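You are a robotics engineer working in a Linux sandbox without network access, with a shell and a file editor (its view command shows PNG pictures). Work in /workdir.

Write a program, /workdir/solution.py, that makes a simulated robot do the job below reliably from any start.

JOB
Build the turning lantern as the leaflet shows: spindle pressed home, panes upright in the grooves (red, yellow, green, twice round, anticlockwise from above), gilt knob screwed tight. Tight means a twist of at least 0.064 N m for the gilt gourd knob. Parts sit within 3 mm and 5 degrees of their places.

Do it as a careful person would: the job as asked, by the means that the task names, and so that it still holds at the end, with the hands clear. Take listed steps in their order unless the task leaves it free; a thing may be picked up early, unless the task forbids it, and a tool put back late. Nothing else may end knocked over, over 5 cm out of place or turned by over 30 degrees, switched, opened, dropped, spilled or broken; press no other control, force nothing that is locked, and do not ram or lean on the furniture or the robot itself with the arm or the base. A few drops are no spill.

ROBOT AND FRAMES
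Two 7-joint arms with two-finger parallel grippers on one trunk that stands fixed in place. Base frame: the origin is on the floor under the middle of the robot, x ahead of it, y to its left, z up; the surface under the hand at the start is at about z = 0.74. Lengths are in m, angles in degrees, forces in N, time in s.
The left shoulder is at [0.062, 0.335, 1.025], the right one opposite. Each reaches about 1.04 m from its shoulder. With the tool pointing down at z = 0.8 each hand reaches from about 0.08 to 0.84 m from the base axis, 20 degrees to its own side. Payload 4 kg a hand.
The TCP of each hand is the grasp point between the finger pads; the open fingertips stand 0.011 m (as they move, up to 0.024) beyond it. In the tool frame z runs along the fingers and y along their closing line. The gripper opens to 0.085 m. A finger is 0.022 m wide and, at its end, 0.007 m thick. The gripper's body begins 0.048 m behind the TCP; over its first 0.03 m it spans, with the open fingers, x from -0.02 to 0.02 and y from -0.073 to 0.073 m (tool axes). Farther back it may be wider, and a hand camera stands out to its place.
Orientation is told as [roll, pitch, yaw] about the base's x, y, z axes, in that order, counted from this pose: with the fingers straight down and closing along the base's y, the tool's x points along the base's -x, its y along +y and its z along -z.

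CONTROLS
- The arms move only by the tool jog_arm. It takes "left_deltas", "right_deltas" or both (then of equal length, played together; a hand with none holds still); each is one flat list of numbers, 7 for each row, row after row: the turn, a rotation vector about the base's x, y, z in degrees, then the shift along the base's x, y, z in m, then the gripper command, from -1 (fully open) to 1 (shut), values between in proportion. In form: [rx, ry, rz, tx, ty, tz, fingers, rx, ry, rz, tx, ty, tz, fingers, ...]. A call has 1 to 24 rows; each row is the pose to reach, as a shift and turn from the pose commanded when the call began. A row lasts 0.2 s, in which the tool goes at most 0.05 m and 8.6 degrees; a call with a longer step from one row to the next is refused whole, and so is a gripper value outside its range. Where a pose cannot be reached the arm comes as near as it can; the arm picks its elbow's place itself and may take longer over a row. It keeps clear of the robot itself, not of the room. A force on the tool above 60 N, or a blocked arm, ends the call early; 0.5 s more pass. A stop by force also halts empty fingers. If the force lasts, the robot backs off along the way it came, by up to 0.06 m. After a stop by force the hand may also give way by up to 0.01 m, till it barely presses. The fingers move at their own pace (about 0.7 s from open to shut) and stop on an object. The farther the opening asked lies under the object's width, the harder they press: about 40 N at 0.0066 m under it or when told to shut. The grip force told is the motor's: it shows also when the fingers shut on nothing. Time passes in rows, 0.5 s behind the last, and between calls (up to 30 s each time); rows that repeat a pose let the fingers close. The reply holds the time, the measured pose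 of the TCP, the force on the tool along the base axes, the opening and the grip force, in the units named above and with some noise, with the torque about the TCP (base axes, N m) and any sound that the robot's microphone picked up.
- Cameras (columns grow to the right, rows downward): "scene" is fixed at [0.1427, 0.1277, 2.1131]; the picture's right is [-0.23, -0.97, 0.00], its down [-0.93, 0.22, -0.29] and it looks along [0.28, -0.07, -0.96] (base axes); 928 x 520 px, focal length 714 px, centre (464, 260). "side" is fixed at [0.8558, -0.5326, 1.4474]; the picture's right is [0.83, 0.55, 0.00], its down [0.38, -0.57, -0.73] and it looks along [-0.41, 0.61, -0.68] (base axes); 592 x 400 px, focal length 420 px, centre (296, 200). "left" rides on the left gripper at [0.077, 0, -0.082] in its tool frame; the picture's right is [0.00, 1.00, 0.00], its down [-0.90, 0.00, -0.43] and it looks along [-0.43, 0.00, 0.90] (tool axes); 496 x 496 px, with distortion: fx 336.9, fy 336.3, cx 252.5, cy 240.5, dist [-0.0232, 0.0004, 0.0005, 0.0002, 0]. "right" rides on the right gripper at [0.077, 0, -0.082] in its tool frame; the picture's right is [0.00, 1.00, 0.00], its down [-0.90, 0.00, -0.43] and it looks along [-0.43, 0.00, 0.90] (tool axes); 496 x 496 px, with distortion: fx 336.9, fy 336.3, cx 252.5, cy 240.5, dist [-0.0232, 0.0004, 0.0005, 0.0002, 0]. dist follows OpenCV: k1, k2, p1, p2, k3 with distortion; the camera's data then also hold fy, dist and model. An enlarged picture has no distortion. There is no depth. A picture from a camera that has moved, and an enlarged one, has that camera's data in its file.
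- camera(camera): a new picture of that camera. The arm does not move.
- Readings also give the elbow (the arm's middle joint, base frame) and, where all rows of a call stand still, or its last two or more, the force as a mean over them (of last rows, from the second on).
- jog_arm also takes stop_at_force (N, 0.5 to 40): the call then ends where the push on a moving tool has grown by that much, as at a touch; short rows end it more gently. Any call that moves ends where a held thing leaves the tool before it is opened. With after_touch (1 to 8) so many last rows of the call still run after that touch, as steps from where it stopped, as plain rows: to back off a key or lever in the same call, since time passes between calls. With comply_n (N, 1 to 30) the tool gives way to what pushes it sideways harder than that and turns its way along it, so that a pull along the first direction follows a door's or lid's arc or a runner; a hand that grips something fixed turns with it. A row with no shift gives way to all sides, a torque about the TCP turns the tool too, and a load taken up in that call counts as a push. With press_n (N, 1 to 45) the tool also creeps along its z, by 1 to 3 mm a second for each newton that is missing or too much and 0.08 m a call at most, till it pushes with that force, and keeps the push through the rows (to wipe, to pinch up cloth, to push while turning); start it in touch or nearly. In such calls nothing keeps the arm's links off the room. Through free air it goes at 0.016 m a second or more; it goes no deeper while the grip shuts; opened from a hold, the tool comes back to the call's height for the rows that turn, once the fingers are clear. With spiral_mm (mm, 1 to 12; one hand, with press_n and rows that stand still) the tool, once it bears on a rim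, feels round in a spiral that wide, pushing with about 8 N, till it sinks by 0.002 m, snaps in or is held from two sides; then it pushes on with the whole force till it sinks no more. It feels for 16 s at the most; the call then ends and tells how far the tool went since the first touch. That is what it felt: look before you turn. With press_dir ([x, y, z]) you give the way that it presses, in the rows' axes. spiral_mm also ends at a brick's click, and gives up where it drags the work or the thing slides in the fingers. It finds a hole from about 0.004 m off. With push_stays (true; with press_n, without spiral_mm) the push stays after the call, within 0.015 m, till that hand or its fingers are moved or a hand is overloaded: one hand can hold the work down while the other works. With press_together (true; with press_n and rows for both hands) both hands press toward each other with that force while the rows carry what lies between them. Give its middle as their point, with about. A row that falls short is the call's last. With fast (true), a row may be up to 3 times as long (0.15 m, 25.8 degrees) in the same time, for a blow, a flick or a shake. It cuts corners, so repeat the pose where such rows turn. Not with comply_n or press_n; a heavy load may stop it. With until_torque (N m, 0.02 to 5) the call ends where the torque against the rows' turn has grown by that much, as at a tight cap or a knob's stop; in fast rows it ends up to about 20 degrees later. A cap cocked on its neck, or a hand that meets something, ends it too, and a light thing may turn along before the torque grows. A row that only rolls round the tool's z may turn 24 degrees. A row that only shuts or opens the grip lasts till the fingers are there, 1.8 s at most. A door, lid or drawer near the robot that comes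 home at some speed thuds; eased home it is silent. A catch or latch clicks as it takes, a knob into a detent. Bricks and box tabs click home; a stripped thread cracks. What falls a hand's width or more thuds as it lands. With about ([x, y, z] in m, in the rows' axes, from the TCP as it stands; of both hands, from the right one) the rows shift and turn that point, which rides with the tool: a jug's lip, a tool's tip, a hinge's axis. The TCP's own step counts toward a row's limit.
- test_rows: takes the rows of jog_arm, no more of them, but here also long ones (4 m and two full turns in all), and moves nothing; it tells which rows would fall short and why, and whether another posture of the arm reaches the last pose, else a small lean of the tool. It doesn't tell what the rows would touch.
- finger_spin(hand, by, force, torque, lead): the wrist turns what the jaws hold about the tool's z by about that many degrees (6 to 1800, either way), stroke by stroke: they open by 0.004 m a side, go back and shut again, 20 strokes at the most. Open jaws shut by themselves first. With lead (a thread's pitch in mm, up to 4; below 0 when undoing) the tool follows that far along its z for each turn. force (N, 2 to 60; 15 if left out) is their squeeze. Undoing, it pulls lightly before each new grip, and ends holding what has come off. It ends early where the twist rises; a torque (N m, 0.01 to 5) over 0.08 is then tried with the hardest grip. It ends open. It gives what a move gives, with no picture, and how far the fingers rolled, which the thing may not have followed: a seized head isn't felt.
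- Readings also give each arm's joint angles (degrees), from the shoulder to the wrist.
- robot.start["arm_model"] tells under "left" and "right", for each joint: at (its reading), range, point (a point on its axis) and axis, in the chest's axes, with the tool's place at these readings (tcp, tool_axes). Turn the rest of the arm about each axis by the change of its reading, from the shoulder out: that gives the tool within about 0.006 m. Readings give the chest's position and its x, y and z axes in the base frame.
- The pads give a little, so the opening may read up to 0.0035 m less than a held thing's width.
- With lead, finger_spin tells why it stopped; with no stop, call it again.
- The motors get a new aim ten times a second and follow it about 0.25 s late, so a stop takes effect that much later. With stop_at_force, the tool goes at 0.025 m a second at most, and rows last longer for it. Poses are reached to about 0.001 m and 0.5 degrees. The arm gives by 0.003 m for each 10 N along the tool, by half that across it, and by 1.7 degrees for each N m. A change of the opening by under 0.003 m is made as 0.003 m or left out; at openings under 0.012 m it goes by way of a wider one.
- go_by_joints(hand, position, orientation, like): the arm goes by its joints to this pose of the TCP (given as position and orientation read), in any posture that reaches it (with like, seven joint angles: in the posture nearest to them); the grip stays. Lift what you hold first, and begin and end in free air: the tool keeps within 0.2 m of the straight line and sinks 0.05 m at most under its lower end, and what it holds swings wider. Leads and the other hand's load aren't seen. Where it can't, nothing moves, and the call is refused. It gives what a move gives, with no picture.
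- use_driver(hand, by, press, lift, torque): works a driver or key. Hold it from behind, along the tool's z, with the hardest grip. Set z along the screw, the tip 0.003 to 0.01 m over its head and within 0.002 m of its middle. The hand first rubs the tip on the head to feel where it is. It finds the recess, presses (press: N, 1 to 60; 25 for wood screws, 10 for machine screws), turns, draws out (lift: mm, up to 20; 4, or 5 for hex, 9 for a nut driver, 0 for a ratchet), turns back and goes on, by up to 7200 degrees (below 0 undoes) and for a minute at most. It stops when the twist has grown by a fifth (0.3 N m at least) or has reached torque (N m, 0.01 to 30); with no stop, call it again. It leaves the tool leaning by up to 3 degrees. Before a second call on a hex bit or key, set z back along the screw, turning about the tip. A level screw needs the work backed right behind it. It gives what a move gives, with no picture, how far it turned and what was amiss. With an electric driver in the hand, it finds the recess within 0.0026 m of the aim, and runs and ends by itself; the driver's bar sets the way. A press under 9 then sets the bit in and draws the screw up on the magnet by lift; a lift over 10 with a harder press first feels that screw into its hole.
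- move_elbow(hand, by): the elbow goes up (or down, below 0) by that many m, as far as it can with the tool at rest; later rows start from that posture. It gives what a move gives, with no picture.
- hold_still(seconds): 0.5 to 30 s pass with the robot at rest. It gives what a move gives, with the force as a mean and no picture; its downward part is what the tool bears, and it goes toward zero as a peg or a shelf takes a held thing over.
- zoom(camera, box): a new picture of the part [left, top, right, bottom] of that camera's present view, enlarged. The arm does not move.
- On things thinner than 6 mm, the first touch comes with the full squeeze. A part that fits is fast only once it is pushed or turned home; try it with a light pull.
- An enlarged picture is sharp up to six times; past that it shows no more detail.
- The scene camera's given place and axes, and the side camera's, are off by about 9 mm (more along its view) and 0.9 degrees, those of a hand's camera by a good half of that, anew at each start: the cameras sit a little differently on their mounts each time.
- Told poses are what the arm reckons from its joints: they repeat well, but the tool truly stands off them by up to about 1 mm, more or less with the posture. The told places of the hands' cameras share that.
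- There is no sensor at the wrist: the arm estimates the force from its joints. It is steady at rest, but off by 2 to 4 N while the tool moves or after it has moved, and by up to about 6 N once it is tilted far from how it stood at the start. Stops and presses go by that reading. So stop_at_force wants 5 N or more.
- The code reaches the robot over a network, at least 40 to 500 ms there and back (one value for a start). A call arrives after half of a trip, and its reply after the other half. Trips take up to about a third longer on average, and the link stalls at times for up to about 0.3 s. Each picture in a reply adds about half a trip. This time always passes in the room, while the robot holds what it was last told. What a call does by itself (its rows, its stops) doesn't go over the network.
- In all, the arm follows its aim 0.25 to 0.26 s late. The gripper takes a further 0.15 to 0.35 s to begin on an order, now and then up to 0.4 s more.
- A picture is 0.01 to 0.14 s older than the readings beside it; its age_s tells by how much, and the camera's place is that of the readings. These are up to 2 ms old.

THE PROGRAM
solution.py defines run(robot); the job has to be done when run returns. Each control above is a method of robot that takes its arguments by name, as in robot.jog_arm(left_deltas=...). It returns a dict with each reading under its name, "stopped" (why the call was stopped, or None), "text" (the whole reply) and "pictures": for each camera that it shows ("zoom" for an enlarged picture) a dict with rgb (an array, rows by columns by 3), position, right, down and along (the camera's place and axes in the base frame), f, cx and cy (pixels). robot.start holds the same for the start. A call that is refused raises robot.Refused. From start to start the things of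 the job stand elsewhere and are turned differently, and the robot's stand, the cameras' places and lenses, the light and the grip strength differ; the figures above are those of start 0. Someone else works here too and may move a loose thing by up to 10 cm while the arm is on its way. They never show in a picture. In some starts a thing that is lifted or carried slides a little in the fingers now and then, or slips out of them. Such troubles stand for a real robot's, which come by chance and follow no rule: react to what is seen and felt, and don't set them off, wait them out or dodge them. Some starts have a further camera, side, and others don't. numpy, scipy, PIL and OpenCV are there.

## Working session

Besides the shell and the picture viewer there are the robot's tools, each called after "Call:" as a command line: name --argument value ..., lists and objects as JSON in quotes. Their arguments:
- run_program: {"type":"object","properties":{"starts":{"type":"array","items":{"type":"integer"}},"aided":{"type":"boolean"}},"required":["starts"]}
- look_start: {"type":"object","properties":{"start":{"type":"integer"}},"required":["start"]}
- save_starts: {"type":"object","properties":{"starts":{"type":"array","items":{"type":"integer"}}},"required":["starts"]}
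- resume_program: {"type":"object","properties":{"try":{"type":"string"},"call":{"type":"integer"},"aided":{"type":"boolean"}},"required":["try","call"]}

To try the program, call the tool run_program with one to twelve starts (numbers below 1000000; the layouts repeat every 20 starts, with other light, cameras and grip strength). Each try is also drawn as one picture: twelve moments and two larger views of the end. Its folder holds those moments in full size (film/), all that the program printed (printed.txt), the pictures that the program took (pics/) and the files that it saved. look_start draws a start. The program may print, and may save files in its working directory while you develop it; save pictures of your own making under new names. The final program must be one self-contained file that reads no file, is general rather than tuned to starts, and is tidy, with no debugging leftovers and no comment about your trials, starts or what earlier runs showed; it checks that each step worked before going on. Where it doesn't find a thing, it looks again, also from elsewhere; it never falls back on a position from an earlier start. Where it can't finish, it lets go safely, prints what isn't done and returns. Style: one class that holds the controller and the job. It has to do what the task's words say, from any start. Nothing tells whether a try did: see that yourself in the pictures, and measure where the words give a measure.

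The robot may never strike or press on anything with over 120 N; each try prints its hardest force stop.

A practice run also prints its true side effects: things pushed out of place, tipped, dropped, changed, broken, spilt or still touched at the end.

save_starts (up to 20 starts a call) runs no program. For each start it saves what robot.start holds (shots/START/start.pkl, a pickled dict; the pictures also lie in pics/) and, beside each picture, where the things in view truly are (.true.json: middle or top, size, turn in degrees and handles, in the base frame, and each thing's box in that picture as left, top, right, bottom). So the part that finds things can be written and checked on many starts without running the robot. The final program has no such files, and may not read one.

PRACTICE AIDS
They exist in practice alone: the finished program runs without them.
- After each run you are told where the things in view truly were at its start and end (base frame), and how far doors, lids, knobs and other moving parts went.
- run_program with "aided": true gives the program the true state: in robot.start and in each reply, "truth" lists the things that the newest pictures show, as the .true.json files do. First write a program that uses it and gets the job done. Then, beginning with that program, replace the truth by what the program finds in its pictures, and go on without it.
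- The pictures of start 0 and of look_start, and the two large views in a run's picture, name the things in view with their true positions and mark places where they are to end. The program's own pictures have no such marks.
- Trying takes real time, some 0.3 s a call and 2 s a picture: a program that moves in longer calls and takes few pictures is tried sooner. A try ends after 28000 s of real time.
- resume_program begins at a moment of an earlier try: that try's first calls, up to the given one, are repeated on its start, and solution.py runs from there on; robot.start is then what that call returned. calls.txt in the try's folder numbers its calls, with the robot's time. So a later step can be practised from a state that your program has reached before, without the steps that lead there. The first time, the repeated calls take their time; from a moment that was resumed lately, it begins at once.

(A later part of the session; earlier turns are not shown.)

```bash
cd /workdir && sed -n 1,330p src/d_class.py
```

```text
# ---------------------------------------------------------------- the controller and the job

STEPS = ("tea light", "spindle", "wheel", "post", "pane", "roof", "knob")
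COLOURS = ("red", "yellow", "green")
LOOSE = ("leaflet", "base", "roof", "post rack", "pane rack", "wheel") + ("tea light",) * 3 + ("knob",)
# How high over its seat a part is held for a look, and how high it may first touch (mm).
HOVER = {"tea light": (32, 7), "spindle": (30, 14), "wheel": (62, 14), "post": (35, 21),
         "pane": (134, 112), "roof": (30, 15), "knob": (25, 11)}
OPEN = 0.085
SLIDE = 0.015
STAND_OFF = 0.18
SUPPORT = 0.4
STUD_FOOT = 0.044
TIGHT = 0.12


class LanternBuilder:
    """Moves the arms, keeps track of the things on the table and builds the lantern."""

    def __init__(self, robot):
        self.robot = robot
        self.arms = [Record(name=name, side=side, shoulder=np.array([0.062, 0.335 * side, 1.025]),
                            mount=CAMERA, parent=None, grip=-1.0, held=None, tint=None,
                            park=pose((0.46, 0.40 * side, 1.10), (0, 0, -90 * side)))
                     for name, side in (("left", 1), ("right", -1))]
        self.things = []
        for kind in LOOSE:
            self.add(kind)
        self.base, self.roof, self.knob = (self.all(kind)[0] for kind in ("base", "roof", "knob"))
        for kind, rack, slots in (("spindle", "post rack", [SPINDLE_SLOT]), ("post", "post rack", POST_SLOTS),
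                                  ("pane", "pane rack", PANE_SLOTS)):
            for slot in slots:
                self.add(kind, self.all(rack)[0], slot)
        self.table = self.site = None
        self.read(robot.start)

    def add(self, kind, rack=None, slot=None):
        """A thing's pose (local) is told in its parent's frame: a rack's, the lantern's, a hand's or none."""
        self.things.append(Record(kind=kind, parent=rack, local=slot, rack=rack, slot=slot, seat=None, colour=None,
                                  exact=False, last=None, wrong=[], home=None, width=None, usual=False))

    def all(self, kind):
        return [thing for thing in self.things if thing.kind == kind]

    def standing(self, *but):
        """The things whose places are known and that no hand holds, but for some."""
        left_out = {id(thing) for thing in but} | {id(arm.held) for arm in self.arms}
        return [thing for thing in self.things if id(thing) not in left_out and thing.local is not None
                and (thing.parent is None or thing.parent.local is not None)]

    # ------------------------------------------------------------ moving

    def read(self, reply):
        for arm in self.arms:
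            if arm.name + "_position" in reply:
                arm.local = pose(reply[arm.name + "_position"], reply[arm.name + "_orientation"])
                arm.opening = reply[arm.name + "_opening"]
                arm.joints = reply[arm.name + "_joint angles"]
                arm.force = np.array(reply[arm.name + "_wrist_force"])

    def call(self, control, **arguments):
        try:
            reply = getattr(self.robot, control)(**arguments)
        except self.robot.Refused as refusal:
            raise RuntimeError(f"{control} was refused: {refusal}") from None
        self.read(reply)
        return reply

    def follow(self, arm, frames, **options):
        """Leads the hand through poses; tells whether it was stopped on the way."""
        for first in range(0, len(frames), 22):
            rows = [[*turn_of(frame @ inv(arm.local)), *(frame[:3, 3] - arm.local[:3, 3]), arm.grip]
                    for frame in frames[first:first + 22]]
            reply = self.call("jog_arm", **{arm.name + "_deltas": np.ravel(rows).tolist()}, **options)
            for holder in self.arms:
                if holder.held is not None and not self.grips(holder, holder.held):
                    self.lose(holder)
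            if reply["stopped"]:
                return True
        return False

    def move(self, arm, *targets, step=0.04, turn=7.5, **options):
        """Goes straight from pose to pose; tells whether the hand was stopped."""
        corners = np.array([coordinates(frame) for frame in (arm.local, *targets)])
        corners[:, 5] = np.unwrap(corners[:, 5], period=360)
        rows = in_steps(corners, step, turn)
        return self.follow(arm, frames_of(np.vstack([rows, rows[-1]])), **options)

    def set_opening(self, arm, opening):
        arm.grip = float(np.clip(1 - 2 * opening / OPEN, -1, 1))
        self.call("jog_arm", **{arm.name + "_deltas": [0, 0, 0, 0, 0, 0, arm.grip] * 2})

    @staticmethod
    def grips(arm, part):
        return -0.0025 - 0.03 * part.width < arm.opening - part.width < 0.0025

    def lose(self, arm):
        part, arm.held = arm.held, None
        self.forget(part)
        raise RuntimeError(f"the {part.kind} slipped out of the fingers")

    @staticmethod
    def forget(thing):
        """Notes that a thing has to be looked for anew."""
        thing.last, thing.parent, thing.local = where(thing), None, None

    def clearance(self, frames, opening, held=None, but=()):
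        """For each pose, the least gap between the hand, with what it holds, and the things about."""
        spheres = hand_spheres(opening)
        heights = placed(frames, spheres[:, :3])[..., 2] - spheres[:, 3] - TABLE
        above_table = np.where((spheres[:, 3] < 0.01) & (heights > 0), 1, heights)
        if held is not None:
            points = apply(held.local, part_points(held.kind))
            points = np.vstack([points, points - SLIDE * UP])
            spheres = np.vstack([spheres, np.column_stack([points, np.zeros(len(points))])])
        points = placed(frames, spheres[:, :3])
        near = [thing for thing in self.standing(*but) if thing.kind == "leaflet"
                or np.linalg.norm(frames[:, :2, 3] - where(thing)[:2, 3], axis=1).min() < 0.35]
        return np.minimum(gaps(points, spheres[:, 3], near), above_table.min(1))

    def rate(self, arm, frames, opening, but=()):
        """How good each pose is for an arm: about 1 at best, far below 0 if it cannot be had."""
        frames = np.array(frames)
        stretch, bend, roll = posture(arm, frames)
        gap = self.clearance(frames, opening, but=but)
        wrist = frames[:, :3, 3] + WRIST * frames[:, :3, 2]
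        score = (np.minimum(gap, 0.016) / 0.016 - 0.4 * ramp(stretch, 0.64, REACH) - 0.5 * ramp(bend, 30, 12)
                 - 3 * ramp(wrist[:, 0], 0.27, 0.17) - 3 * ramp(-arm.side * wrist[:, 1], 0.2, 0.35)
                 - np.maximum(np.abs(roll) - 125, 0) ** 2 / 45 ** 2 - np.abs(roll + arm.side * arm.joints[6]) / 900)
        return score - 10 * (gap < 0.001) - 10 * ((stretch > REACH + 0.004) | (stretch < 0.27)
                                                  | (bend > 113) | (bend < 12))

    def travel(self, arm, target, opening=None):
        """Goes to a pose, once the other arm is out of the way."""
        self.park(self.other(arm))
        self.go(arm, target, opening)

    def other(self, arm):
        return self.arms[arm is self.arms[0]]

    def park(self, arm):
        if np.abs(arm.local - arm.park).max() > 0.02:
            self.go(arm, arm.park, None if arm.held else OPEN)

    def go(self, arm, target, opening=None):
        """Goes through free air: up, across and down, as low as clears everything."""
        start, goal = coordinates(arm.local), coordinates(target)

        def last_roll(yaw):
            rolls = posture(arm, frames_of(in_steps([start, np.append(goal[:5], yaw)], 0.05, 10)))[2]
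            return abs(np.unwrap(np.append(-arm.side * arm.joints[6], rolls), period=360)[-1])

        goal[5] = min(goal[5] + 360 * (round((start[5] - goal[5]) / 360) + np.array([0, -1, 1])), key=last_roll)
        spans = {arm.opening, opening or arm.opening}
        options = []
        for height in [0, *np.arange(max(start[2], goal[2]), 1.21, 0.015)]:
            over = [np.where(np.arange(6) == 2, max(height, row[2]), row) for row in (start, goal)]
            path = within_reach(arm, frames_of(in_steps(over, 0.012, 10)))
            gap = min(self.clearance(path, span, arm.held).min() for span in spans)
            options.append((min(gap, 0.018), -height, over))
            if gap >= 0.018:
                break
        over = max(options, key=lambda option: option[:2])[2]
        rows = [in_steps(leg, 0.045) for leg in ((start, over[0]), over, (over[1], goal))
                if np.abs(leg[1] - leg[0]).max() > 1e-4] or [goal[None]]
        rows = np.vstack([np.vstack([leg, leg[-1]]) for leg in rows] + [goal])
        if opening is not None:
            arm.grip = 1 - 2 * opening / OPEN
        frames = within_reach(arm, frames_of(rows))
        if self.follow(arm, frames):
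            raise RuntimeError(f"the {arm.name} arm was stopped on its way")
        miss = inv(frames[-1]) @ arm.local
        if np.linalg.norm(miss[:3, 3]) > 0.01 or np.linalg.norm(turn_of(miss)) > 4:
            raise RuntimeError(f"the {arm.name} arm fell short")

    # ------------------------------------------------------------ looking

    def look(self, arm, points=None, margin=0.0):
        """An enlarged picture of some points, or of all that the hand's camera sees."""
        frame = arm.local @ arm.mount
        low, size = np.zeros(2), 496
        if points is not None:
            points = np.reshape(points, (-1, 3))
            pixels = project(Record(frame=frame, f=337, centre=np.array([252.5, 240.5])), points)
            pad = 337 * margin / np.linalg.norm(points.mean(0) - frame[:3, 3]) + 6
            first, last = np.clip(pixels.min(0) - pad, 0, 496), np.clip(pixels.max(0) + pad, 0, 496)
            size = int(np.clip((last - first).max(), 84, 496))
            low = np.clip((first + last - size) / 2, 0, 496 - size)
        box_px = [int(low[0]), int(low[1]), int(low[0]) + size, int(low[1]) + size]
        picture = self.call("zoom", camera=arm.name, box=box_px)["pictures"]["zoom"]
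        view = Record(rgb=picture["rgb"], frame=frame, f=picture["f"], hand=arm.local, cache={},
                      centre=np.array([picture["cx"], picture["cy"]]), covers=[(fingers(arm.opening), arm.local)])
        view.tint = table_tint(view, arm.tint)
        if arm.tint is None:
            arm.tint = view.tint
        return view

    def look_at(self, arm, *things, margin=0.01):
        return self.look(arm, np.vstack([apply(where(thing), np.vstack(BULKS[thing.kind].corners))
                                         for thing in things]), margin)

    def overview(self):
        """A picture from the scene camera."""
        picture = self.call("camera", camera="scene")["pictures"]["scene"]
        frame = pose(picture["position"])
        frame[:3, :3] = Rotation.from_matrix(np.transpose([picture[k] for k in ("right", "down", "along")])).as_matrix()
        view = Record(rgb=picture["rgb"], frame=frame, f=picture["f"], cache={}, covers=[],
                      centre=np.array([picture["cx"], picture["cy"]]))
        view.tint = table_tint(view)
        return view

    def inside(self, thing):
        return [part for part in self.things if part.parent is thing]

    def measure(self, views, thing, spread, guess=None, axes=None, whole=False):
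        """Fits a thing's model to views, alone or whole, with all that stands in it."""
        guess = where(thing) if guess is None else guess
        shape = joined([(SHAPES[thing.kind], np.eye(4))]
                       + [(SHAPES[part.kind], part.local) for part in self.inside(thing) if whole])
        about = self.standing(thing) + [arm.held for arm in self.arms if arm.held and arm.held is not thing]
        others = [(SHAPES[other.kind], where(other)) for other in about
                  if apart(where(other), guess) < 0.2 and other.kind != "leaflet"
                  and not (whole and other.parent is thing)]
        return fit(views, shape, guess, spread, axes, others)

    @staticmethod
    def put(thing, frame):
        """Notes where a thing is."""
        thing.local = frame if thing.parent is None else inv(where(thing.parent)) @ frame

    def nearest_arm(self, place):
        return min(self.arms, key=lambda arm: np.linalg.norm(place - arm.shoulder))

    def hover(self, arm, centre, offset, rolls=range(-120, 121, 30)):
        """Brings the open hand over a place, with the best of some rolls; with none its camera is on the far side."""
        hands = np.array([pose(centre, (0, 0, bearing(centre, arm.shoulder) + roll)) @ shift(*offset) for roll in rolls])
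        hand = hands[self.rate(arm, within_reach(arm, hands), OPEN).argmax()]
        while self.clearance(within_reach(arm, hand[None]), OPEN)[0] < 0.03 and hand[2, 3] < 1.1:
            hand = shift(-0.01, 0, 0.01) @ hand
        self.travel(arm, hand, OPEN)

    def survey(self):
        """Finds roughly the loose things whose places are not known, with both arms out of the way."""
        for arm in self.arms:
            self.park(arm)
        scene = self.overview()
        if self.base.exact:
            score, seen = spot(scene, "base", where(self.base)[:2, 3], 0.17, count=1)[0]
            if score > 0.5 and apart(seen, where(self.base)) < 0.04:
                scene.frame[:2, 3] += where(self.base)[:2, 3] - seen[:2, 3]
        self.table = table_outline(scene)
        wanted = [thing for thing in self.things if thing.kind in LOOSE and thing.local is None]
        views = [scene] + [self.look(arm) for arm in self.arms]
        sightings = [(score, frame, kind) for kind in sorted({thing.kind for thing in wanted}) for view in views
                     for score, frame in spot(view, kind, step=0.003 if kind in GRASPS else 0.005, count=5)]
        self.assign(wanted, sightings, 0.66)
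        for arm, x, y in [(arm, x, y) for x, y in ((0.33, 0.2), (0.56, 0.2), (0.5, 0.52)) for arm in self.arms]:
            missing = sorted({thing.kind for thing in wanted if thing.local is None})
            if missing:
                self.travel(arm, pose((x, y * arm.side, 1.1), (0, 0, -50 * arm.side)), OPEN)
                view = self.look(arm)
                sightings += [(score, frame, kind) for kind in missing for score, frame in spot(view, kind, count=5)]
                self.assign(wanted, sightings, 0.66)
        self.assign(wanted, sightings, 0.4)

    def assign(self, wanted, sightings, least):
        """Gives things the best sightings that do not lie in other things; places tried in vain count less."""
        for thing in wanted:
            thing.local, thing.exact = None, False
        sightings = [(score - 0.25 * sum(apart(frame, place) < 0.025 for thing in self.all(kind) for place in thing.wrong),
                      frame, kind) for score, frame, kind in sightings]
        for score, frame, kind in sorted(sightings, key=lambda item: -item[0]):
            thing = next((thing for thing in wanted if thing.kind == kind and thing.local is None), None)
            if thing is not None and score >= least:
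                points = apply(frame, TEMPLATES[kind].regions[0][1] * (0.6 * MM, 0.6 * MM, 0) + (0, 0, 0.01))
                if gaps(np.vstack([points, points.mean(0)])[None], 0, self.standing())[0] > 0:
                    thing.local = frame

    def find_base(self, view, spread):
        """Fits the base to a view without knowing how it is turned."""
        guess = spot(view, "base", where(self.base)[:2, 3], 0.22, 0.002, 1)[0][1]
        return max((self.measure([view], self.base, spread, guess @ spin(yaw)) for yaw in (0, 60)),
                   key=lambda found: found.support)

    def calibrate(self, arm):
        """Finds how the hand's camera sits on its mount, from views of the base."""
        stands = ((-110, 0.0, 0.19), (-110, 0.07, 0.25), (-30, -0.05, 0.19), (40, 0.0, 0.26), (110, 0.04, 0.19))
        shots = []
        for roll, aside, height in stands[::-arm.side]:
            self.hover(arm, where(self.base)[:3, 3], (0, aside, height), [roll])
            view = self.look_at(arm, self.base, margin=0.03)
            found = self.find_base(view, (6, 6, 9, 0.7, 0.7, 3))
            if found.support > SUPPORT:
                self.put(self.base, grounded(found.pose))
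                shots.append((view, found.pose))
        return len(shots) >= 4 and self.solve_mount(arm, shots)

    def solve_mount(self, arm, shots):
        """The mount and the base's place that explain all views; tells whether they agree."""
        base, pairs = where(self.base), []
        for view, frame in shots:
            frame = frame @ spin(120 * round((yaw_of(base) - yaw_of(frame)) / 120))
            pairs.append((view, matches(view, frame, outline(view, SHAPES["base"], frame), 2.0)))

        def unpack(values):
            return (CAMERA @ twist(values[:6] * (MM, MM, MM, 1, 1, 1)),
                    base @ twist([values[6] * MM, values[7] * MM, 0, 0, 0, values[8]]))

        def errors(values):
            mount, frame = unpack(values)
            for view, _ in pairs:
                view.frame = view.hand @ mount
            return [misfit(view, frame, match) * np.sqrt(match.weight) for view, match in pairs]

        values = np.zeros(9)
        for scale in (10, 1):
            values = least_squares(lambda v: np.concatenate(errors(v)), values, loss="soft_l1", f_scale=scale).x
        if max(np.percentile(np.abs(error), 70) for error in errors(values)) > 1.0:
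            return False
        arm.mount, self.base.local = unpack(values)
        return True

    def locate_rack(self, arm, rack):
        """Measures a rack with what stands in it; gives the view."""
        frame = where(rack)
        self.hover(arm, frame[:3, 3], (-0.03, 0, 0.27))
        view = self.look_at(arm, rack, *self.inside(rack), margin=0.03)
        guesses = [frame] + [seen for _, seen in spot(view, rack.kind, frame[:2, 3], 0.22, count=1)]
```

```bash
cd /workdir && sed -n 330,680p src/d_class.py
```

```text
        guesses = [frame] + [seen for _, seen in spot(view, rack.kind, frame[:2, 3], 0.22, count=1)]
        found = max((self.measure([view], rack, (18, 18, 0, 0, 0, 6), guess, whole=True) for guess in guesses),
                    key=lambda result: result.support)
        if found.support < 0.25:
            self.miss(rack)
        rack.local, rack.exact = found.pose, True
        return view

    def miss(self, thing):
        """Notes that a thing is not where it was thought to be."""
        if thing.seat is None and thing is not self.base:
            thing.wrong.append(where(thing))
            self.forget(thing)
        raise RuntimeError(f"the {thing.kind} is not where it was seen")

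    def locate_base(self, arm):
        """Measures the base under the hand; gives the view."""
        view = self.look_at(arm, self.base, *[arm.held] * (arm.held is not None))
        found = self.measure([view], self.base, (4, 4, 0, 0, 0, 2), whole=self.roof.seat is not None)
        for height in (0, 0.08):
            if found.support < SUPPORT - 0.1 * (height > 0):
                self.move(arm, within_reach(arm, raised(arm.local, height)[None])[0])
                view = self.look(arm)
                moved = self.find_base(view, (6, 6, 0, 0, 0, 4))
                moved.pose = moved.pose @ spin(120 * round((yaw_of(where(self.base)) - yaw_of(moved.pose)) / 120))
                found = max(found, moved, key=lambda result: result.support)
        if found.support < SUPPORT - 0.1:
            self.miss(self.base)
        self.put(self.base, found.pose)
        return view

    def locate(self, arm, part):
        """Measures a part under the hand; tells whether it is there."""
        if part is self.base:
            return bool(self.locate_base(arm))
        frame = where(part)
        view = self.look_at(arm, part, margin=0.025 if part.parent is None else 0.008)
        if part.parent is not None:
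            spread = {"post": (5, 5, 0, 1, 1, 2), "pane": (4, 4, 0, 3, 0.3, 2), "roof": (5, 5, 0, 1, 1, 2)}
            found = self.measure([view], part, spread.get(part.kind, (5, 5, 0, 1, 1, 0)))
        elif part.rack is not None:
            found = self.measure([view], part, (2, 2, 2, 1, 1, 1), axes=frame @ shift(0, 0, 0.054))
        else:
            found = self.recognise(view, part, frame, 0.06)
            if found.support < SUPPORT:
                found = self.recognise(self.look(arm), part, frame, 0.16)
        if found.support < SUPPORT:
            return False
        if part.parent is not None:
            part.parent.local = shift(*(found.pose - frame)[:2, 3] * 0.7) @ part.parent.local
            if part.kind == "pane":
                part.colour = pane_colour(view, found.pose)
            found.pose = level(found.pose)
        self.put(part, found.pose)
        return True

    def recognise(self, view, part, frame, within):
        """The best fit of a loose part near a place, in any way that it may rest."""
        results = [Record(support=0.0)]
        for name, resting, spread in RESTING[part.kind]:
            if lean_of(frame @ inv(resting)) < 5:
                results.append(self.measure([view], part, spread, frame, frame @ inv(resting)))
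            size = np.linalg.norm(TEMPLATES[name].regions[-1][1], axis=1).max() * MM
            seen = [place for score, place in spot(view, name, frame[:2, 3], within + size, 0.0015, 2)
                    if score > 0.4 and apart(place, frame) < within * 1.4]
            results += [self.measure([view], part, spread, place @ resting, place) for place in seen]
        return max(results, key=lambda found: found.support - (found.support and apart(found.pose, frame)))

    def visit(self, part):
        """Has a close look at a loose part from above; tells whether it is there."""
        arm = self.nearest_arm(where(part)[:3, 3])
        self.hover(arm, where(part)[:3, 3], (-0.01, 0, 0.16))
        return self.locate(arm, part)

    def seek(self, thing):
        """Finds a thing whose place is not known: near where it last was, and then all over the table."""
        if thing.rack is not None:
            arm = self.nearest_arm(where(thing.rack)[:3, 3])
            view = self.locate_rack(arm, thing.rack)
            slot = where(thing.rack) @ thing.slot
            if thing.kind != "pane" and self.measure([view], thing, (2, 2, 0, 1, 1, 2), slot).support > SUPPORT:
                thing.parent, thing.local = thing.rack, thing.slot
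                return
            places = [thing.last[:2, 3]] + [(x, y) for y in (-0.45, -0.15, 0.15, 0.45) for x in (0.35, 0.62)]
            any(self.find_fallen(thing, place) for place in places)
        elif thing.kind in RESTING and thing.last is not None:
            thing.local, thing.last = pose((*thing.last[:2, 3], TABLE)), None
            if not self.visit(thing):
                thing.local = None
        if thing.local is None and thing.rack is None:
            self.survey()
        if thing.local is None:
            raise RuntimeError(f"the {thing.kind} is not found")

    def find_fallen(self, part, place):
        """Looks from four sides for a rack's part that has fallen near a place; tells whether it is there."""
        points = np.vstack([ground(place, 0.2, 0.006, height) for height in np.arange(0.002, 0.1, 0.008)])
        votes = np.where(self.on_table(points, 0), 0.0, -9.0)
        centre, views = np.array([*place, TABLE + 0.03]), []
        arm = self.nearest_arm(centre)
        for roll in (120, 45, -45, -120)[::arm.side]:
            self.hover(arm, centre, (-0.05, 0, 0.22), [roll])
            views.append(self.look(arm))
            evidence(views[-1], "vivid" if part.kind == "pane" else "solid", self.standing())
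            votes += sampled(views[-1], cv2.blur(views[-1].evidence, (7, 7)), points)
            seeds = points.reshape(-1, 3)[np.argsort(-votes, axis=None)[:200]]
            if votes.max() > 0.9:
                centre[:2] = np.median(seeds[:50, :2], axis=0)
            elif len(views) > 1:
                return False
        frame, share = cover(views, SHAPES[part.kind], seeds)
        views.insert(0, self.look(arm, apply(frame, np.vstack(BULKS[part.kind].corners)), 0.01))
        found = self.measure(views, part, (2, 2, 2, 2, 2, 2), frame, frame @ shift(0, 0, 0.054))
        if share < 0.15 or found.support < SUPPORT:
            return False
        others = [(SHAPES[thing.kind], where(thing)) for thing in self.standing()]
        part.local = max(found.pose, found.pose @ pose((0, 0, 0.108), (0, 180, 0)),
                         key=lambda upright: band_contrast(views, upright, others))
        return True

    def inspect(self, arm, part, views):
        """Measures how a part sits in the fingers, where it may have slid down."""
        turns = part.kind in ("post", "pane", "roof")
        top = apply(part.local, np.vstack(SHAPES[part.kind].corners))[:, 2].max()
        slack, pads = min(top + finger_reach(arm.opening), 0.03), arm.local @ shift(0, 0, -0.012)
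        firm = self.measure(views, part, (1.5, 0.7, 1.2, 0.7, 1.2, turns), axes=pads)
        slid = self.measure(views, part, (1.5, 1, slack / 2 / MM, 1, 2, 2 * turns),
                            arm.local @ shift(0, 0, -slack / 2) @ part.local, pads)
        found = slid if slid.support > firm.support + 0.04 else firm
        if found.support < SUPPORT - 0.1:
            raise RuntimeError(f"the {part.kind} is not seen in the fingers")
        self.put(part, found.pose)

    # ------------------------------------------------------------ taking and putting down

    def take(self, arm, part, plan):
        """Takes a part with the best of a plan's grips."""
        hands = all_hands(plan)
        for attempt in range(5):
            frames = where(part) @ np.array(hands)
            scores = self.rate(arm, frames, plan.opening, but=[part])
            if scores.max() < -5:
                raise RuntimeError(f"the {part.kind} cannot be reached")
            best = frames[scores.argmax()]
            back = apply(inv(best) @ where(part), np.vstack(BULKS[part.kind].corners))[:, 2].max() + 0.036
            self.travel(arm, best @ shift(0, 0, back), plan.opening)
            if not self.locate(arm, part):
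                self.look_again(arm, part, attempt)
                continue
            grip = min(hands, key=lambda hand: np.abs(where(part) @ hand - best).sum())
            target = where(part) @ grip
            if apart(target, best) > 0.015 or self.rate(arm, [target], plan.opening, but=[part])[0] < -5:
                continue
            over = within_reach(arm, (target @ shift(0, 0, back - 0.006))[None])[0]
            self.move(arm, over)
            if not self.move(arm, target, step=0.005, stop_at_force=9):
                part.home = Record(parent=part.parent, pose=where(part))
                if self.clasp(arm, part, plan, grip):
                    return
            self.move(arm, over)
        raise RuntimeError(f"the {part.kind} could not be gripped")

    def look_again(self, arm, part, attempt):
        """Looks from higher up for a part that is not under the hand."""
        if attempt < 3 and part.parent is self.base:
            self.locate_base(arm)
        elif attempt < 3 and part.parent is not None:
            self.locate_rack(arm, part.parent)
        elif part.rack is not None or not self.visit(part):
            self.miss(part)

    def clasp(self, arm, part, plan, grip):
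        """Shuts the fingers on a part; tells whether they hold it."""
        self.set_opening(arm, plan.width - (0.004 if plan.width > 0.06 else 0.008))
        if not self.grips(arm, plan):
            self.set_opening(arm, plan.opening)
            return False
        arm.held, part.parent, part.local, part.width, part.usual = part, arm, inv(grip), arm.opening, False
        return True

    def lift(self, arm):
        """Lifts what was just taken straight out of its rack or off the table."""
        self.move(arm, raised(arm.local, 0.024), step=0.008)

    def release(self, arm, parent):
        """Lets go of what the hand holds."""
        part, frame = arm.held, where(arm.held)
        arm.held, part.parent = None, parent
        self.put(part, frame)
        self.set_opening(arm, part.width + 0.012)

    def rise(self, arm):
        """Draws the hand back along its fingers."""
        self.move(arm, within_reach(arm, (arm.local @ shift(0, 0, 0.045))[None])[0], step=0.048)

    def on_table(self, points, margin):
        """Which points lie that far inside the table's edge."""
        return (points[..., :2] @ self.table[:, :2].T + self.table[:, 2]).max(-1) < -margin

    def set_at(self, arm, place, parent):
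        """Lowers the held part to a pose and lets go of it there."""
        part = arm.held
        target = place @ inv(part.local)
        if np.linalg.norm((target - arm.local)[:3, 3]) > 0.003:
            self.travel(arm, raised(target, 0.024 + SLIDE))
            self.move(arm, raised(target, -0.0003), step=0.002, stop_at_force=7)
        if where(part)[2, 3] - place[2, 3] > 0.004 + SLIDE:
            self.move(arm, raised(target, 0.05))
            raise RuntimeError(f"the {part.kind} met something on its way down")
        self.release(arm, parent)
        self.put(part, place)
        self.rise(arm)

    def put_down(self, arm, resting, next_plan):
        """Sets the held part on a free place, so that it rests as given and suits its next grip."""
        part = arm.held
        size = np.linalg.norm(apply(resting, np.vstack(BULKS[part.kind].corners))[:, :2], axis=1).max()
        points = ground((0.5, 0), (0.26, 0.55), 0.025, 0.01).reshape(-1, 3)
        room = gaps(points[:, None], size, self.standing())
        lantern = np.min([np.linalg.norm(points - frame[:3, 3], axis=1) for frame in (where(self.base), self.site)], 0)
        worth = (12 * np.minimum(room, 0.06) + 12 * np.minimum(lantern - size, 0.22)
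                 - np.linalg.norm(points - where(part)[:3, 3], axis=1))
        reach = np.linalg.norm((points - arm.shoulder)[:, :2], axis=1)
        free = np.flatnonzero(self.on_table(points, size + 0.04) & (room > 0.015) & (lantern > size + 0.12)
                              & (reach > 0.3) & (reach < 0.66))
        free = free[np.argsort(-worth[free])[:36]]
        if not len(free):
            raise RuntimeError(f"there is no room to put the {part.kind} down")
        places = np.array([pose((*points[k, :2], TABLE), (0, 0, yaw)) @ resting
                           for k in free for yaw in range(0, 360, 30)])
        scores = np.repeat(worth[free], 12) + sum(self.rate(arm, places @ hand, part.width + 0.016)
                                                  for hand in (inv(part.local), next_plan.hands[0]))
        self.set_at(arm, places[scores.argmax()], None)

    def put_back(self, arm):
        """Sets the held part where it was taken from."""
        part = arm.held
        if part.usual and part.rack is not None:
            self.set_at(arm, max((where(part.rack) @ part.slot @ spin(turn) for turn in GRASPS[part.kind].turns), key=lambda
                                 slot: self.rate(arm, [slot @ inv(part.local)], part.width)[0]), part.rack)
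        else:
            self.set_at(arm, part.home.pose, part.home.parent)

    def best_grip(self, part, plan):
        """The score of the best of a plan's grips on a part, and the arm for it."""
        frames = where(part) @ np.array(all_hands(plan))
        return max(((self.rate(arm, frames, plan.opening, but=[part]).max() + 2 * arm.side * where(part)[1, 3], arm)
                    for arm in self.arms), key=lambda option: option[0])

    def put_aside(self, part):
        """Moves a loose part to a free place; a lying knob is stood up if the hand can get at it for that."""
        if not self.visit(part):
            self.miss(part)
        usual, lean = GRASPS[part.kind], lean_of(where(part))
        if lean < 45:
            ways = [(plan, np.eye(4), usual) for plan in (usual, leaning(usual))]
        else:
            ways = [(lying_knob([30 - tilt], [180]), pose((0, 0, tilt / 5 * MM), (0, tilt, 0)), usual)
                    for tilt in (0, 15) if lean - tilt < 105]
            ways.append((lying_knob(range(-45, 31, 15), [180, 0]), KNOB_LYING, lying_knob([30], [180])))
        plan, resting, next_plan = next((way for way in ways if self.best_grip(part, way[0])[0] > 0.3),
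                                        max(ways, key=lambda way: self.best_grip(part, way[0])[0]))
        arm = self.best_grip(part, plan)[1]
        self.take(arm, part, plan)
        self.lift(arm)
        self.put_down(arm, resting, next_plan)
        if not self.visit(part):
            self.miss(part)

    # ------------------------------------------------------------ making room

    def drag(self, whole, handles, offset):
        """Slides a thing over the table by the best of some handles: itself or parts that stand in it."""
        inside = [whole] + self.inside(whole)
        options = []
        for arm, handle in [(arm, handle) for arm in self.arms for handle in handles]:
            plan = GRASPS[handle.kind]
            frames = where(handle) @ np.array(all_hands(plan))
            scores = (self.rate(arm, frames, plan.opening, but=[handle])
                      + self.rate(arm, offset @ frames, plan.opening, but=inside))
            options.append((scores.max(), arm, handle, narrowed(plan, [all_hands(plan)[scores.argmax()]])))
        _, arm, handle, plan = max(options, key=lambda option: option[0])
        parent = handle.parent
        self.take(arm, handle, plan)
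        start = arm.local
        arm.held, handle.parent = None, parent
        self.put(handle, handle.home.pose)
        self.move(arm, offset @ start, step=0.005, stop_at_force=15)
        whole.local = shift(*(arm.local - start)[:2, 3]) @ whole.local
        self.set_opening(arm, handle.width + 0.012)
        self.rise(arm)

    def overreach(self, points):
        """How much too far these places of the base are for an arm to work at all its seats."""
        return np.max([np.linalg.norm((points - arm.shoulder)[..., :2], axis=-1) - limit
                       for arm, limit in zip(self.arms, (0.605, 0.585))], axis=0)

    def make_room(self):
        """Slides the base to where both arms reach all of it, and first clears its way."""
        self.site = where(self.base)
        start = self.site[:3, 3] + 0.01 * UP
        if self.overreach(start) < 0.008:
            return
        sites = ground((0.48, 0), (0.1, 0.2), 0.008, 0.01).reshape(-1, 3)
        sites = sites[self.overreach(sites) < 0]
        paths = start + (sites - start)[:, None] * np.linspace(0.2, 1, 5)[:, None]
        about = [thing for thing in self.standing(self.base) if thing.parent is None]
        small = [thing for thing in about if thing.kind in ("tea light", "wheel", "knob")]
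        large = [thing for thing in about if thing.kind not in ("tea light", "wheel", "knob")]
        in_the_way = np.array([gaps(paths, 0.102, [thing]) < 0.012 for thing in small]).reshape(-1, len(sites))
        cost = (np.linalg.norm(sites - start, axis=1) + 0.04 * in_the_way.sum(0) + ~self.on_table(sites, 0.11)
                - 3 * np.minimum(gaps(paths, 0.102, large), 0.02) - np.minimum(gaps(paths[:, -1:], 0.102, large), 0.05))
        best = cost.argmin()
        self.site = pose((*sites[best, :2], TABLE))
        for thing, blocks in zip(small, in_the_way[:, best]):
            if blocks:
                self.put_aside(thing)
        tall = [part for part in self.things if part.seat is not None and part.kind != "tea light"]
        top = max(tall, key=lambda part: STEPS.index(part.kind), default=self.base)
        self.drag(self.base, [part for part in tall if part.kind == top.kind] or [self.base],
                  shift(*(self.site - where(self.base))[:2, 3]))

    def draw_nearer(self, arm, rack):
        """Draws a rack a little nearer if its farthest part is at the end of the arm's reach."""
        parts = self.inside(rack)
        way = max(((arm.shoulder - where(part)[:3, 3])[:2] for part in parts), key=np.linalg.norm)
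        if np.linalg.norm(way) > 0.695:
            self.drag(rack, parts, shift(*unit(way) * (np.linalg.norm(way) - 0.682)))
            self.locate_rack(arm, rack)

    # ------------------------------------------------------------ picking up what has fallen

    def best_rescue(self, part):
        """The score, the arm and the plan of the best way to pick up a fallen part."""
        options = []
        for rank, plan in enumerate([GRASPS[part.kind]] + rescue_grasps(part.kind)):
            hands = np.array([hand for hand in all_hands(plan) if lean_of(where(part) @ hand) < 70])
            for arm in self.arms if len(hands) else ():
                frames = where(part) @ hands
                scores = 2 * frames[:, 2, 2] - 0.5 * rank + np.minimum(*(
                    self.rate(arm, frames @ shift(0, 0, back), plan.opening, but=[part]) for back in (0, 0.04)))
                options.append((scores.max(), arm, plan, hands[scores.argmax()]))
        return max(options, key=lambda option: option[0])

    def rescue(self, part):
        """Picks up a fallen part; gives the arm that then holds it with its usual grip."""
        for _ in range(5):
            score, arm, plan, hand = self.best_rescue(part)
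            if score > -3:
                self.take(arm, part, narrowed(plan, [hand]))
                self.lift(arm)
```

```bash
cd /workdir && sed -n 680,1011p src/d_class.py
```

```text
                self.lift(arm)
                return arm if plan is GRASPS[part.kind] else self.hand_over(arm, part)
            self.nudge(part)
            self.forget(part)
            self.seek(part)
        raise RuntimeError(f"the fingers cannot get at the {part.kind}")

    def nudge(self, part):
        """Draws a lying pane to where there is more room round it, with the fingertips pressed on its face."""
        frame = where(part)
        if abs(frame[2, 1]) < 0.7:
            raise RuntimeError(f"the fingers cannot get at the {part.kind}")
        face = apply(frame, np.array([(x, 1.5 * np.sign(frame[2, 1]), z) for x in (-32, -16, 0, 16, 32)
                                      for z in range(0, 109, 18)]) * MM)
        touch = np.average(face, axis=0, weights=np.exp((TABLE - face[:, 2]) / 0.01))
        arm = self.nearest_arm(touch)
        ways = np.array([(*polar(length, angle), 0) for length in (0.03, 0.05, 0.08) for angle in ALL_ROUND])
        flat = face * (1, 1, 0) + (TABLE + 0.012) * UP
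        room = np.array([gaps(flat + share * ways[:, None], 0, self.standing(part)) for share in (0, 0.25, 0.5, 1)])
        reach = np.linalg.norm((touch + ways - arm.shoulder)[:, :2], axis=1)
        way = ways[np.argmax(4 * np.minimum(room[-1], 0.03) + 8 * np.diff(np.minimum(room, 0.005), axis=0).min(0)
                             - np.linalg.norm(ways, axis=1) - 3 * np.maximum(np.abs(reach - 0.48) - 0.18, 0)
                             - ~self.on_table(face.mean(0) + ways, 0.07))]
        hands = np.array([pose(touch, (0, lean, yaw)) @ shift(0, 0, finger_reach(0.02) + abs(lean) / 5 * MM)
                          for lean in (0, 25, -25) for yaw in ALL_ROUND])
        scores = 3 * hands[:, 2, 2] + sum(self.rate(arm, shift(*step + 0.005 * UP) @ hands, 0.02, but=[part])
                                          for step in (0 * way, way))
        if scores.max() < -3:
            raise RuntimeError(f"the {part.kind} cannot be reached")
        hand = hands[scores.argmax()]
        self.travel(arm, raised(hand, 0.012), 0.02)
        self.move(arm, raised(hand, -0.005), step=0.0015, stop_at_force=6)
        self.move(arm, shift(*way) @ arm.local, step=0.004, press_n=8)
        self.rise(arm)

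    def meeting(self, giver, relative, opening):
        """The best pose for a hand to offer its part to the other one, which is to come as given in its frame."""
        taker, middle = self.other(giver), giver.held.local @ shift(0, 0, 0.054)

        def score(frames, _):
            under = (frames @ middle)[:, :3, 3] * (1, 1, 0) + (TABLE + 0.01) * UP
            total = (20 * np.minimum(self.clearance(frames, giver.opening, giver.held), 0.04) - 5 * frames[:, 2, 3]
                     + 10 * np.minimum(gaps(under[:, None], 0, self.standing()), 0.08) + 2 * self.on_table(under, 0.12)
                     - 9 * ramp(giver.side * under[:, 1], 0.0, -0.2))
            for arm, hands in ((giver, frames), (taker, frames @ relative), (taker, frames @ relative @ shift(0, 0, STAND_OFF))):
                total += (self.rate(arm, hands, opening) - 2 * ramp(np.abs(posture(arm, hands)[1] - 70), 20, 45)
                          - 9 * ramp(arm.side * hands[:, 1, 2], 0.5, -0.3) - 9 * ramp(hands[:, 2, 2], 0.15, -0.3))
            return total

        frames = scattered(np.random.default_rng().uniform((0.34, -0.25, 0.88), (0.62, 0.25, 1.04), (20000, 3)))
        apt = (giver.side * frames[:, 1, 2] > 0.3) & (taker.side * (frames @ relative)[:, 1, 2] > 0.3) & (frames[:, 2, 2] > 0)
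        return evolve(frames[apt][:1000], score, (0.8, 0.6, 0.4, 0.2), 400)[0]

    def hand_over(self, giver, part):
        """Passes a part to the other hand, which takes it with its usual grip; gives that arm."""
        taker, plan, width = self.other(giver), GRASPS[part.kind], part.width
        grip = max(all_hands(plan), key=lambda hand: hand_gap(part.local @ hand, plan.opening, giver.opening))
        self.travel(giver, self.meeting(giver, part.local @ grip, plan.opening))
        waiting = where(part) @ grip @ shift(0, 0, STAND_OFF)
        self.go(taker, waiting, plan.opening)
        self.sight_held(giver, part, (8, 2, 8, 8, 6, 3))
        if not self.move(taker, where(part) @ grip @ shift(0, 0, 0.045), step=0.03):
            self.sight_held(taker, part, (2.5, 2.5, 2, 1.5, 1.5, 1.5))
            if (not self.move(taker, where(part) @ grip, step=0.005, stop_at_force=9)
                    and self.clasp(taker, part, plan, grip)):
                giver.held = None
                self.set_opening(giver, width + 0.016)
                self.move(giver, giver.local @ shift(0, 0, 0.1), step=0.02)
                return taker
        self.move(taker, waiting)
        raise RuntimeError(f"the {part.kind} was not handed over")

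    def sight_held(self, arm, part, spread):
        found = self.measure([self.look_at(arm, part)], part, spread, axes=arm.local @ shift(0, 0, -0.02))
        if found.support > SUPPORT - 0.1:
            self.put(part, found.pose)

    # ------------------------------------------------------------ setting parts in

    def free_seats(self, part):
        """The numbers of the seats that a part may go to."""
        taken = [other.seat for other in self.all(part.kind)]
        return [k for k in range(len(SEATS[part.kind])) if k not in taken
                and (part.kind != "pane" or getattr(part, "colour", None) in (None, COLOURS[k % 3]))]

    def best_seat(self, arm, part, hand):
        """The score, number and turn of the seat that suits a hand best; hand is in the part's frame."""
        options = [(k, turn) for k in self.free_seats(part) for turn in GRASPS[part.kind].turns]
        if not options:
            raise RuntimeError(f"no seat is left for the {part.kind}")
        frames = [where(self.base) @ SEATS[part.kind][k] @ spin(turn) @ hand for k, turn in options]
        scores = self.rate(arm, frames, GRASPS[part.kind].width + 0.012, but=[part] + [self.roof] * (part is self.knob))
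        return scores.max(), *options[scores.argmax()]

    def choose(self, part):
        """The score, the arm and the plan that suit both a part's place and its seat."""
        usual, choices = GRASPS[part.kind], []
        for arm in self.arms:
            for hand in usual.hands:
                plan = narrowed(usual, [spin(turn) @ hand for turn in usual.turns])
                score = self.rate(arm, where(part) @ np.array(plan.hands), plan.opening, but=[part]).max()
                choices.append((score + self.best_seat(arm, part, hand)[0] + 2 * arm.side * where(part)[1, 3], arm, plan))
        return max(choices, key=lambda choice: choice[0])

    def fetch(self, part):
        """Takes a part from where it is; gives the arm that holds it."""
        if part.rack is not None and part.parent is None:
            return self.rescue(part)
        if part.parent is None:
            if part is self.knob and not self.visit(part):
                self.miss(part)
            for _ in range(4):
                if lean_of(where(part)) > 45 or self.choose(part)[0] < -5:
                    self.put_aside(part)
        _, arm, plan = self.choose(part)
        if part.parent is part.rack is not None and not part.rack.exact:
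            self.locate_rack(arm, part.rack)
            self.draw_nearer(arm, part.rack)
        self.take(arm, part, plan)
        self.lift(arm)
        return arm

    def sight(self, arm, part, seat):
        """Measures the held part and what it goes into; gives the pose that the part is to take."""
        wide = self.locate_base(arm)
        target = where(self.base) @ seat
        if part.kind == "pane":
            posts = sorted(self.all("post"), key=lambda post: apart(where(post), target))[:2]
            tops = [apply(where(post), [(0, 0, 0.125), (0, 0, 0.145)]) for post in posts]
            close = self.look(arm, np.vstack(tops + [apply(where(part), block((-0.032, 0.032), (0,), (0,)))]), 0.014)
            for post in posts:
                seen = self.measure([close, wide], post, (0.3, 0.3, 0, 1.5, 1.5, 1.5), axes=where(post) @ shift(0, 0, 0.01))
                if seen.support > SUPPORT - 0.1:
                    self.put(post, seen.pose)
            wide = self.look_at(arm, part, margin=0.006)
        elif part.kind == "post":
            close = self.look(arm, [where(part)[:3, 3], apply(target, (0, 0, 0.02))], 0.022)
        else:
            close = self.look_at(arm, part, margin=0.012)
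        self.inspect(arm, part, [wide, close] if part.kind in ("post", "pane") else [close, wide])
        if part is self.knob:
            seen = self.measure([wide, close], self.roof, (2, 2, 1, 0.5, 0.5, 1))
            if seen.support > SUPPORT - 0.1:
                self.put(self.roof, seen.pose)
                target = pose(apply(seen.pose, (0, 0, STUD_FOOT)), (0, 0, yaw_of(target)))
        return target

    def lower(self, arm, part, target, heights, step, force):
        """Lowers the held part over its seat, with the hand's turn as it is; tells whether it was stopped."""
        foot = where(part)[:3, 3]
        return self.move(arm, *[shift(*(target[:3, 3] + height * UP - foot)) @ arm.local for height in heights],
                         step=step, stop_at_force=force)

    def insert(self, arm, part):
        """Brings the held part to a free seat and sets it in."""
        hover, entry = (value * MM for value in HOVER[part.kind])
        _, number, turn = self.best_seat(arm, part, inv(part.local))
        seat = SEATS[part.kind][number] @ spin(turn)
        for attempt in range(4):
            for _ in range(3):
                stand = raised(where(self.base) @ seat @ inv(part.local), hover)
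                self.travel(arm, stand) if attempt == 0 else self.move(arm, stand)
                target = self.sight(arm, part, seat)
                offset = inv(raised(target, hover)) @ where(part)
                if np.linalg.norm(offset[:3, 3]) < 0.01 and np.linalg.norm(turn_of(offset)) < 4:
                    break
            if part.kind == "pane":
                done = self.slide_pane(arm, part, target, attempt)
            else:
                self.move(arm, raised(target @ inv(part.local), entry + 0.005), step=0.015)
                done = {"spindle": self.press_spindle, "knob": self.start_knob}.get(part.kind, self.set_down)(
                    arm, part, target, entry)
            if done:
                part.seat = number
                self.release(arm, self.base)
                return
            self.move(arm, raised(arm.local, target[2, 3] + hover - where(part)[2, 3]), step=0.015)
        raise RuntimeError(f"the {part.kind} does not go in")

    def set_down(self, arm, part, target, entry):
        self.lower(arm, part, target, (entry + 0.002, -0.0003), 0.002, 7)
        return where(part)[2, 3] - target[2, 3] < 0.002

    def press_spindle(self, arm, part, target, entry):
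        self.lower(arm, part, target, (entry + 0.002, 0.002), 0.002, 7)
        if where(part)[2, 3] - target[2, 3] > entry - 0.003:
            return False
        for _ in range(3):
            reply = self.call("jog_arm", **{arm.name + "_deltas": [0, 0, 0, 0, 0, 0, arm.grip] * 12}, press_n=45)
            if "snap" in reply.get("heard", ""):
                break
        return True

    def slide_pane(self, arm, part, target, attempt):
        """Sets a pane between the tops of its two posts and slides it down."""
        posts = sorted(self.all("post"), key=lambda post: apart(where(post), target))[:2]
        tops = [apply(inv(target) @ where(post), (0, 0, 0.13)) for post in posts]
        middle = (tops[0] + tops[1]) / 2
        line = (tops[0] - tops[1]) * np.sign(tops[0][0] - tops[1][0])
        mouth = target @ pose((middle[0], middle[1], 0), (0, 0, np.degrees(np.arctan2(line[1], line[0]))))
        self.move(arm, raised(mouth @ inv(part.local), 0.118), step=0.015)
        if self.lower(arm, part, mouth, (0.115, 0.104), 0.0012, 6):
            return False
        self.move(arm, *[raised(target @ inv(part.local), height) for height in (0.05, 0.0005)], step=0.006,
                  stop_at_force=10)
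        return where(part)[2, 3] - target[2, 3] < 0.03

    def start_knob(self, arm, part, target, entry):
        """Sets the knob on its stud and gives it a first turn."""
        self.lower(arm, part, target, (entry + 0.002, 0), 0.001, 6)
        if where(part)[2, 3] - target[2, 3] > entry - 0.002:
            return False
        self.turn_knob(arm)
        return True

    def turn_knob(self, arm):
        """Gives the knob a turn; tells whether it is tight."""
        reply = self.call("finger_spin", hand=arm.name, by=360, force=15, torque=TIGHT, lead=1.0)
        return "rose to the torque" in (reply["stopped"] or "")

    def tighten(self, arm):
        """Screws the knob down, setting the hand on it anew for each turn."""
        plan, tight = GRASPS["knob"], False
        for _ in range(16):
            self.set_opening(arm, plan.opening)
            found = self.measure([self.look_at(arm, self.knob)], self.knob, (1.5, 1.5, 4, 2, 2, 0))
            if found.support < SUPPORT - 0.1:
                break
            self.put(self.knob, level(found.pose))
            if tight and found.pose[2, 3] - where(self.roof)[2, 3] < STUD_FOOT + 0.0025:
                return
            self.move(arm, pose(found.pose[:3, 3], (0, 0, yaw_of(arm.local))) @ plan.hands[0], step=0.01)
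            tight = self.turn_knob(arm)
        raise RuntimeError("the knob is not screwed tight")

    def seated(self, arm, part):
        """Tells by a look whether a part sits in its seat."""
        seat = where(self.base) @ SEATS[part.kind][part.seat]
        turns = part.kind in ("post", "pane", "roof")
        guess = seat @ spin(yaw_of(inv(seat) @ where(part)))
        found = self.measure([self.look_at(arm, part)], part, (1.5, 1.5, 4, 2, 2, 2 * turns), guess)
        offset = inv(guess) @ found.pose
        self.put(part, guess if found.support < SUPPORT else guess @ twist(found.step * (1, 1, 0, 1, 1, 1)))
        return (found.support > SUPPORT - 0.1 and lean_of(offset) < 4.5
                and np.linalg.norm(offset[:3, 3]) < (0.006 if part.kind == "pane" else 0.003))

    def install(self, part):
        """Puts a part in its place, from wherever it is."""
        arm = next((arm for arm in self.arms if arm.held is part), None)
        if arm is None:
            if part.kind != "tea light" or self.choose(part)[0] < -3:
                self.make_room()
            if part.kind == "post" and self.knob.local is not None and apart(where(self.knob), self.site) < 0.21:
                self.put_aside(self.knob)
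            arm = self.fetch(part)
            part.usual = True
        self.insert(arm, part)
        if part is self.knob:
            self.tighten(arm)
        self.rise(arm)
        if part is not self.knob and not self.seated(arm, part):
            print("not seated", part.kind)

    # ------------------------------------------------------------ the job

    def prepare(self):
        """Parks the arms, finds the things and calibrates the hands' cameras."""
        for arm in self.arms:
            self.call("go_by_joints", hand=arm.name, position=arm.park[:3, 3].tolist(),
                      orientation=[0, 0, -90 * arm.side], like=[-10, 15, 0, 85, 0, 80, -80])
        self.survey()
        for arm in self.arms:
            if not any(self.calibrate(arm) for _ in range(3)):
                raise RuntimeError(f"the {arm.name} camera could not be calibrated")
        self.base.exact, self.site = True, where(self.base)
        for thing in self.things:
            if thing.parent is None and thing is not self.base:
                thing.local = None
        self.survey()

    def next_part(self, waiting):
        """The part to go on with; a fallen one that the fingers cannot get at waits for the others."""
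        for thing in [waiting[0].rack] * (waiting[0].rack is not None) + waiting:
            if thing.local is None:
                self.seek(thing)
        held = [part for part in waiting if any(arm.held is part for arm in self.arms)]
        fallen = [part for part in waiting if part.rack is not None and part.parent is None]
        if held or not fallen:
            return (held + waiting)[0]
        best = max(waiting, key=lambda part: self.choose(part)[0] if part.parent is not None
                   else 9 if self.best_rescue(part)[0] > -3 else -5)
        return best

    def recover(self):
        """Draws the hands back, and sets down what is not on its way to a seat."""
        for arm in self.arms:
            if arm.held is not None and not arm.held.usual:
                self.put_back(arm)
            elif arm.local[2, 3] < 1.0:
                self.rise(arm)

    def complete(self, kind):
        """Installs all parts of a kind, and tries again after a trouble."""
        troubles = []
        while waiting := [part for part in self.all(kind) if part.seat is None]:
            try:
                if troubles and troubles[-1] is not None:
                    troubles.append(None)
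                    self.recover()
                self.install(self.next_part(waiting))
                for part in waiting:
                    if part.rack is not None and part.parent is None and part.local is not None:
                        self.forget(part)
            except (RuntimeError, ValueError) as trouble:
                print("TROUBLE", trouble)
                troubles.append(trouble)
                if len(troubles) > 14:
                    raise

    def build(self):
        self.prepare()
        self.build_rest()

    def build_rest(self):
        for kind in STEPS:
            self.complete(kind)
        for arm in self.arms:
            self.park(arm)


def run(robot):
    LanternBuilder(robot).build()
```

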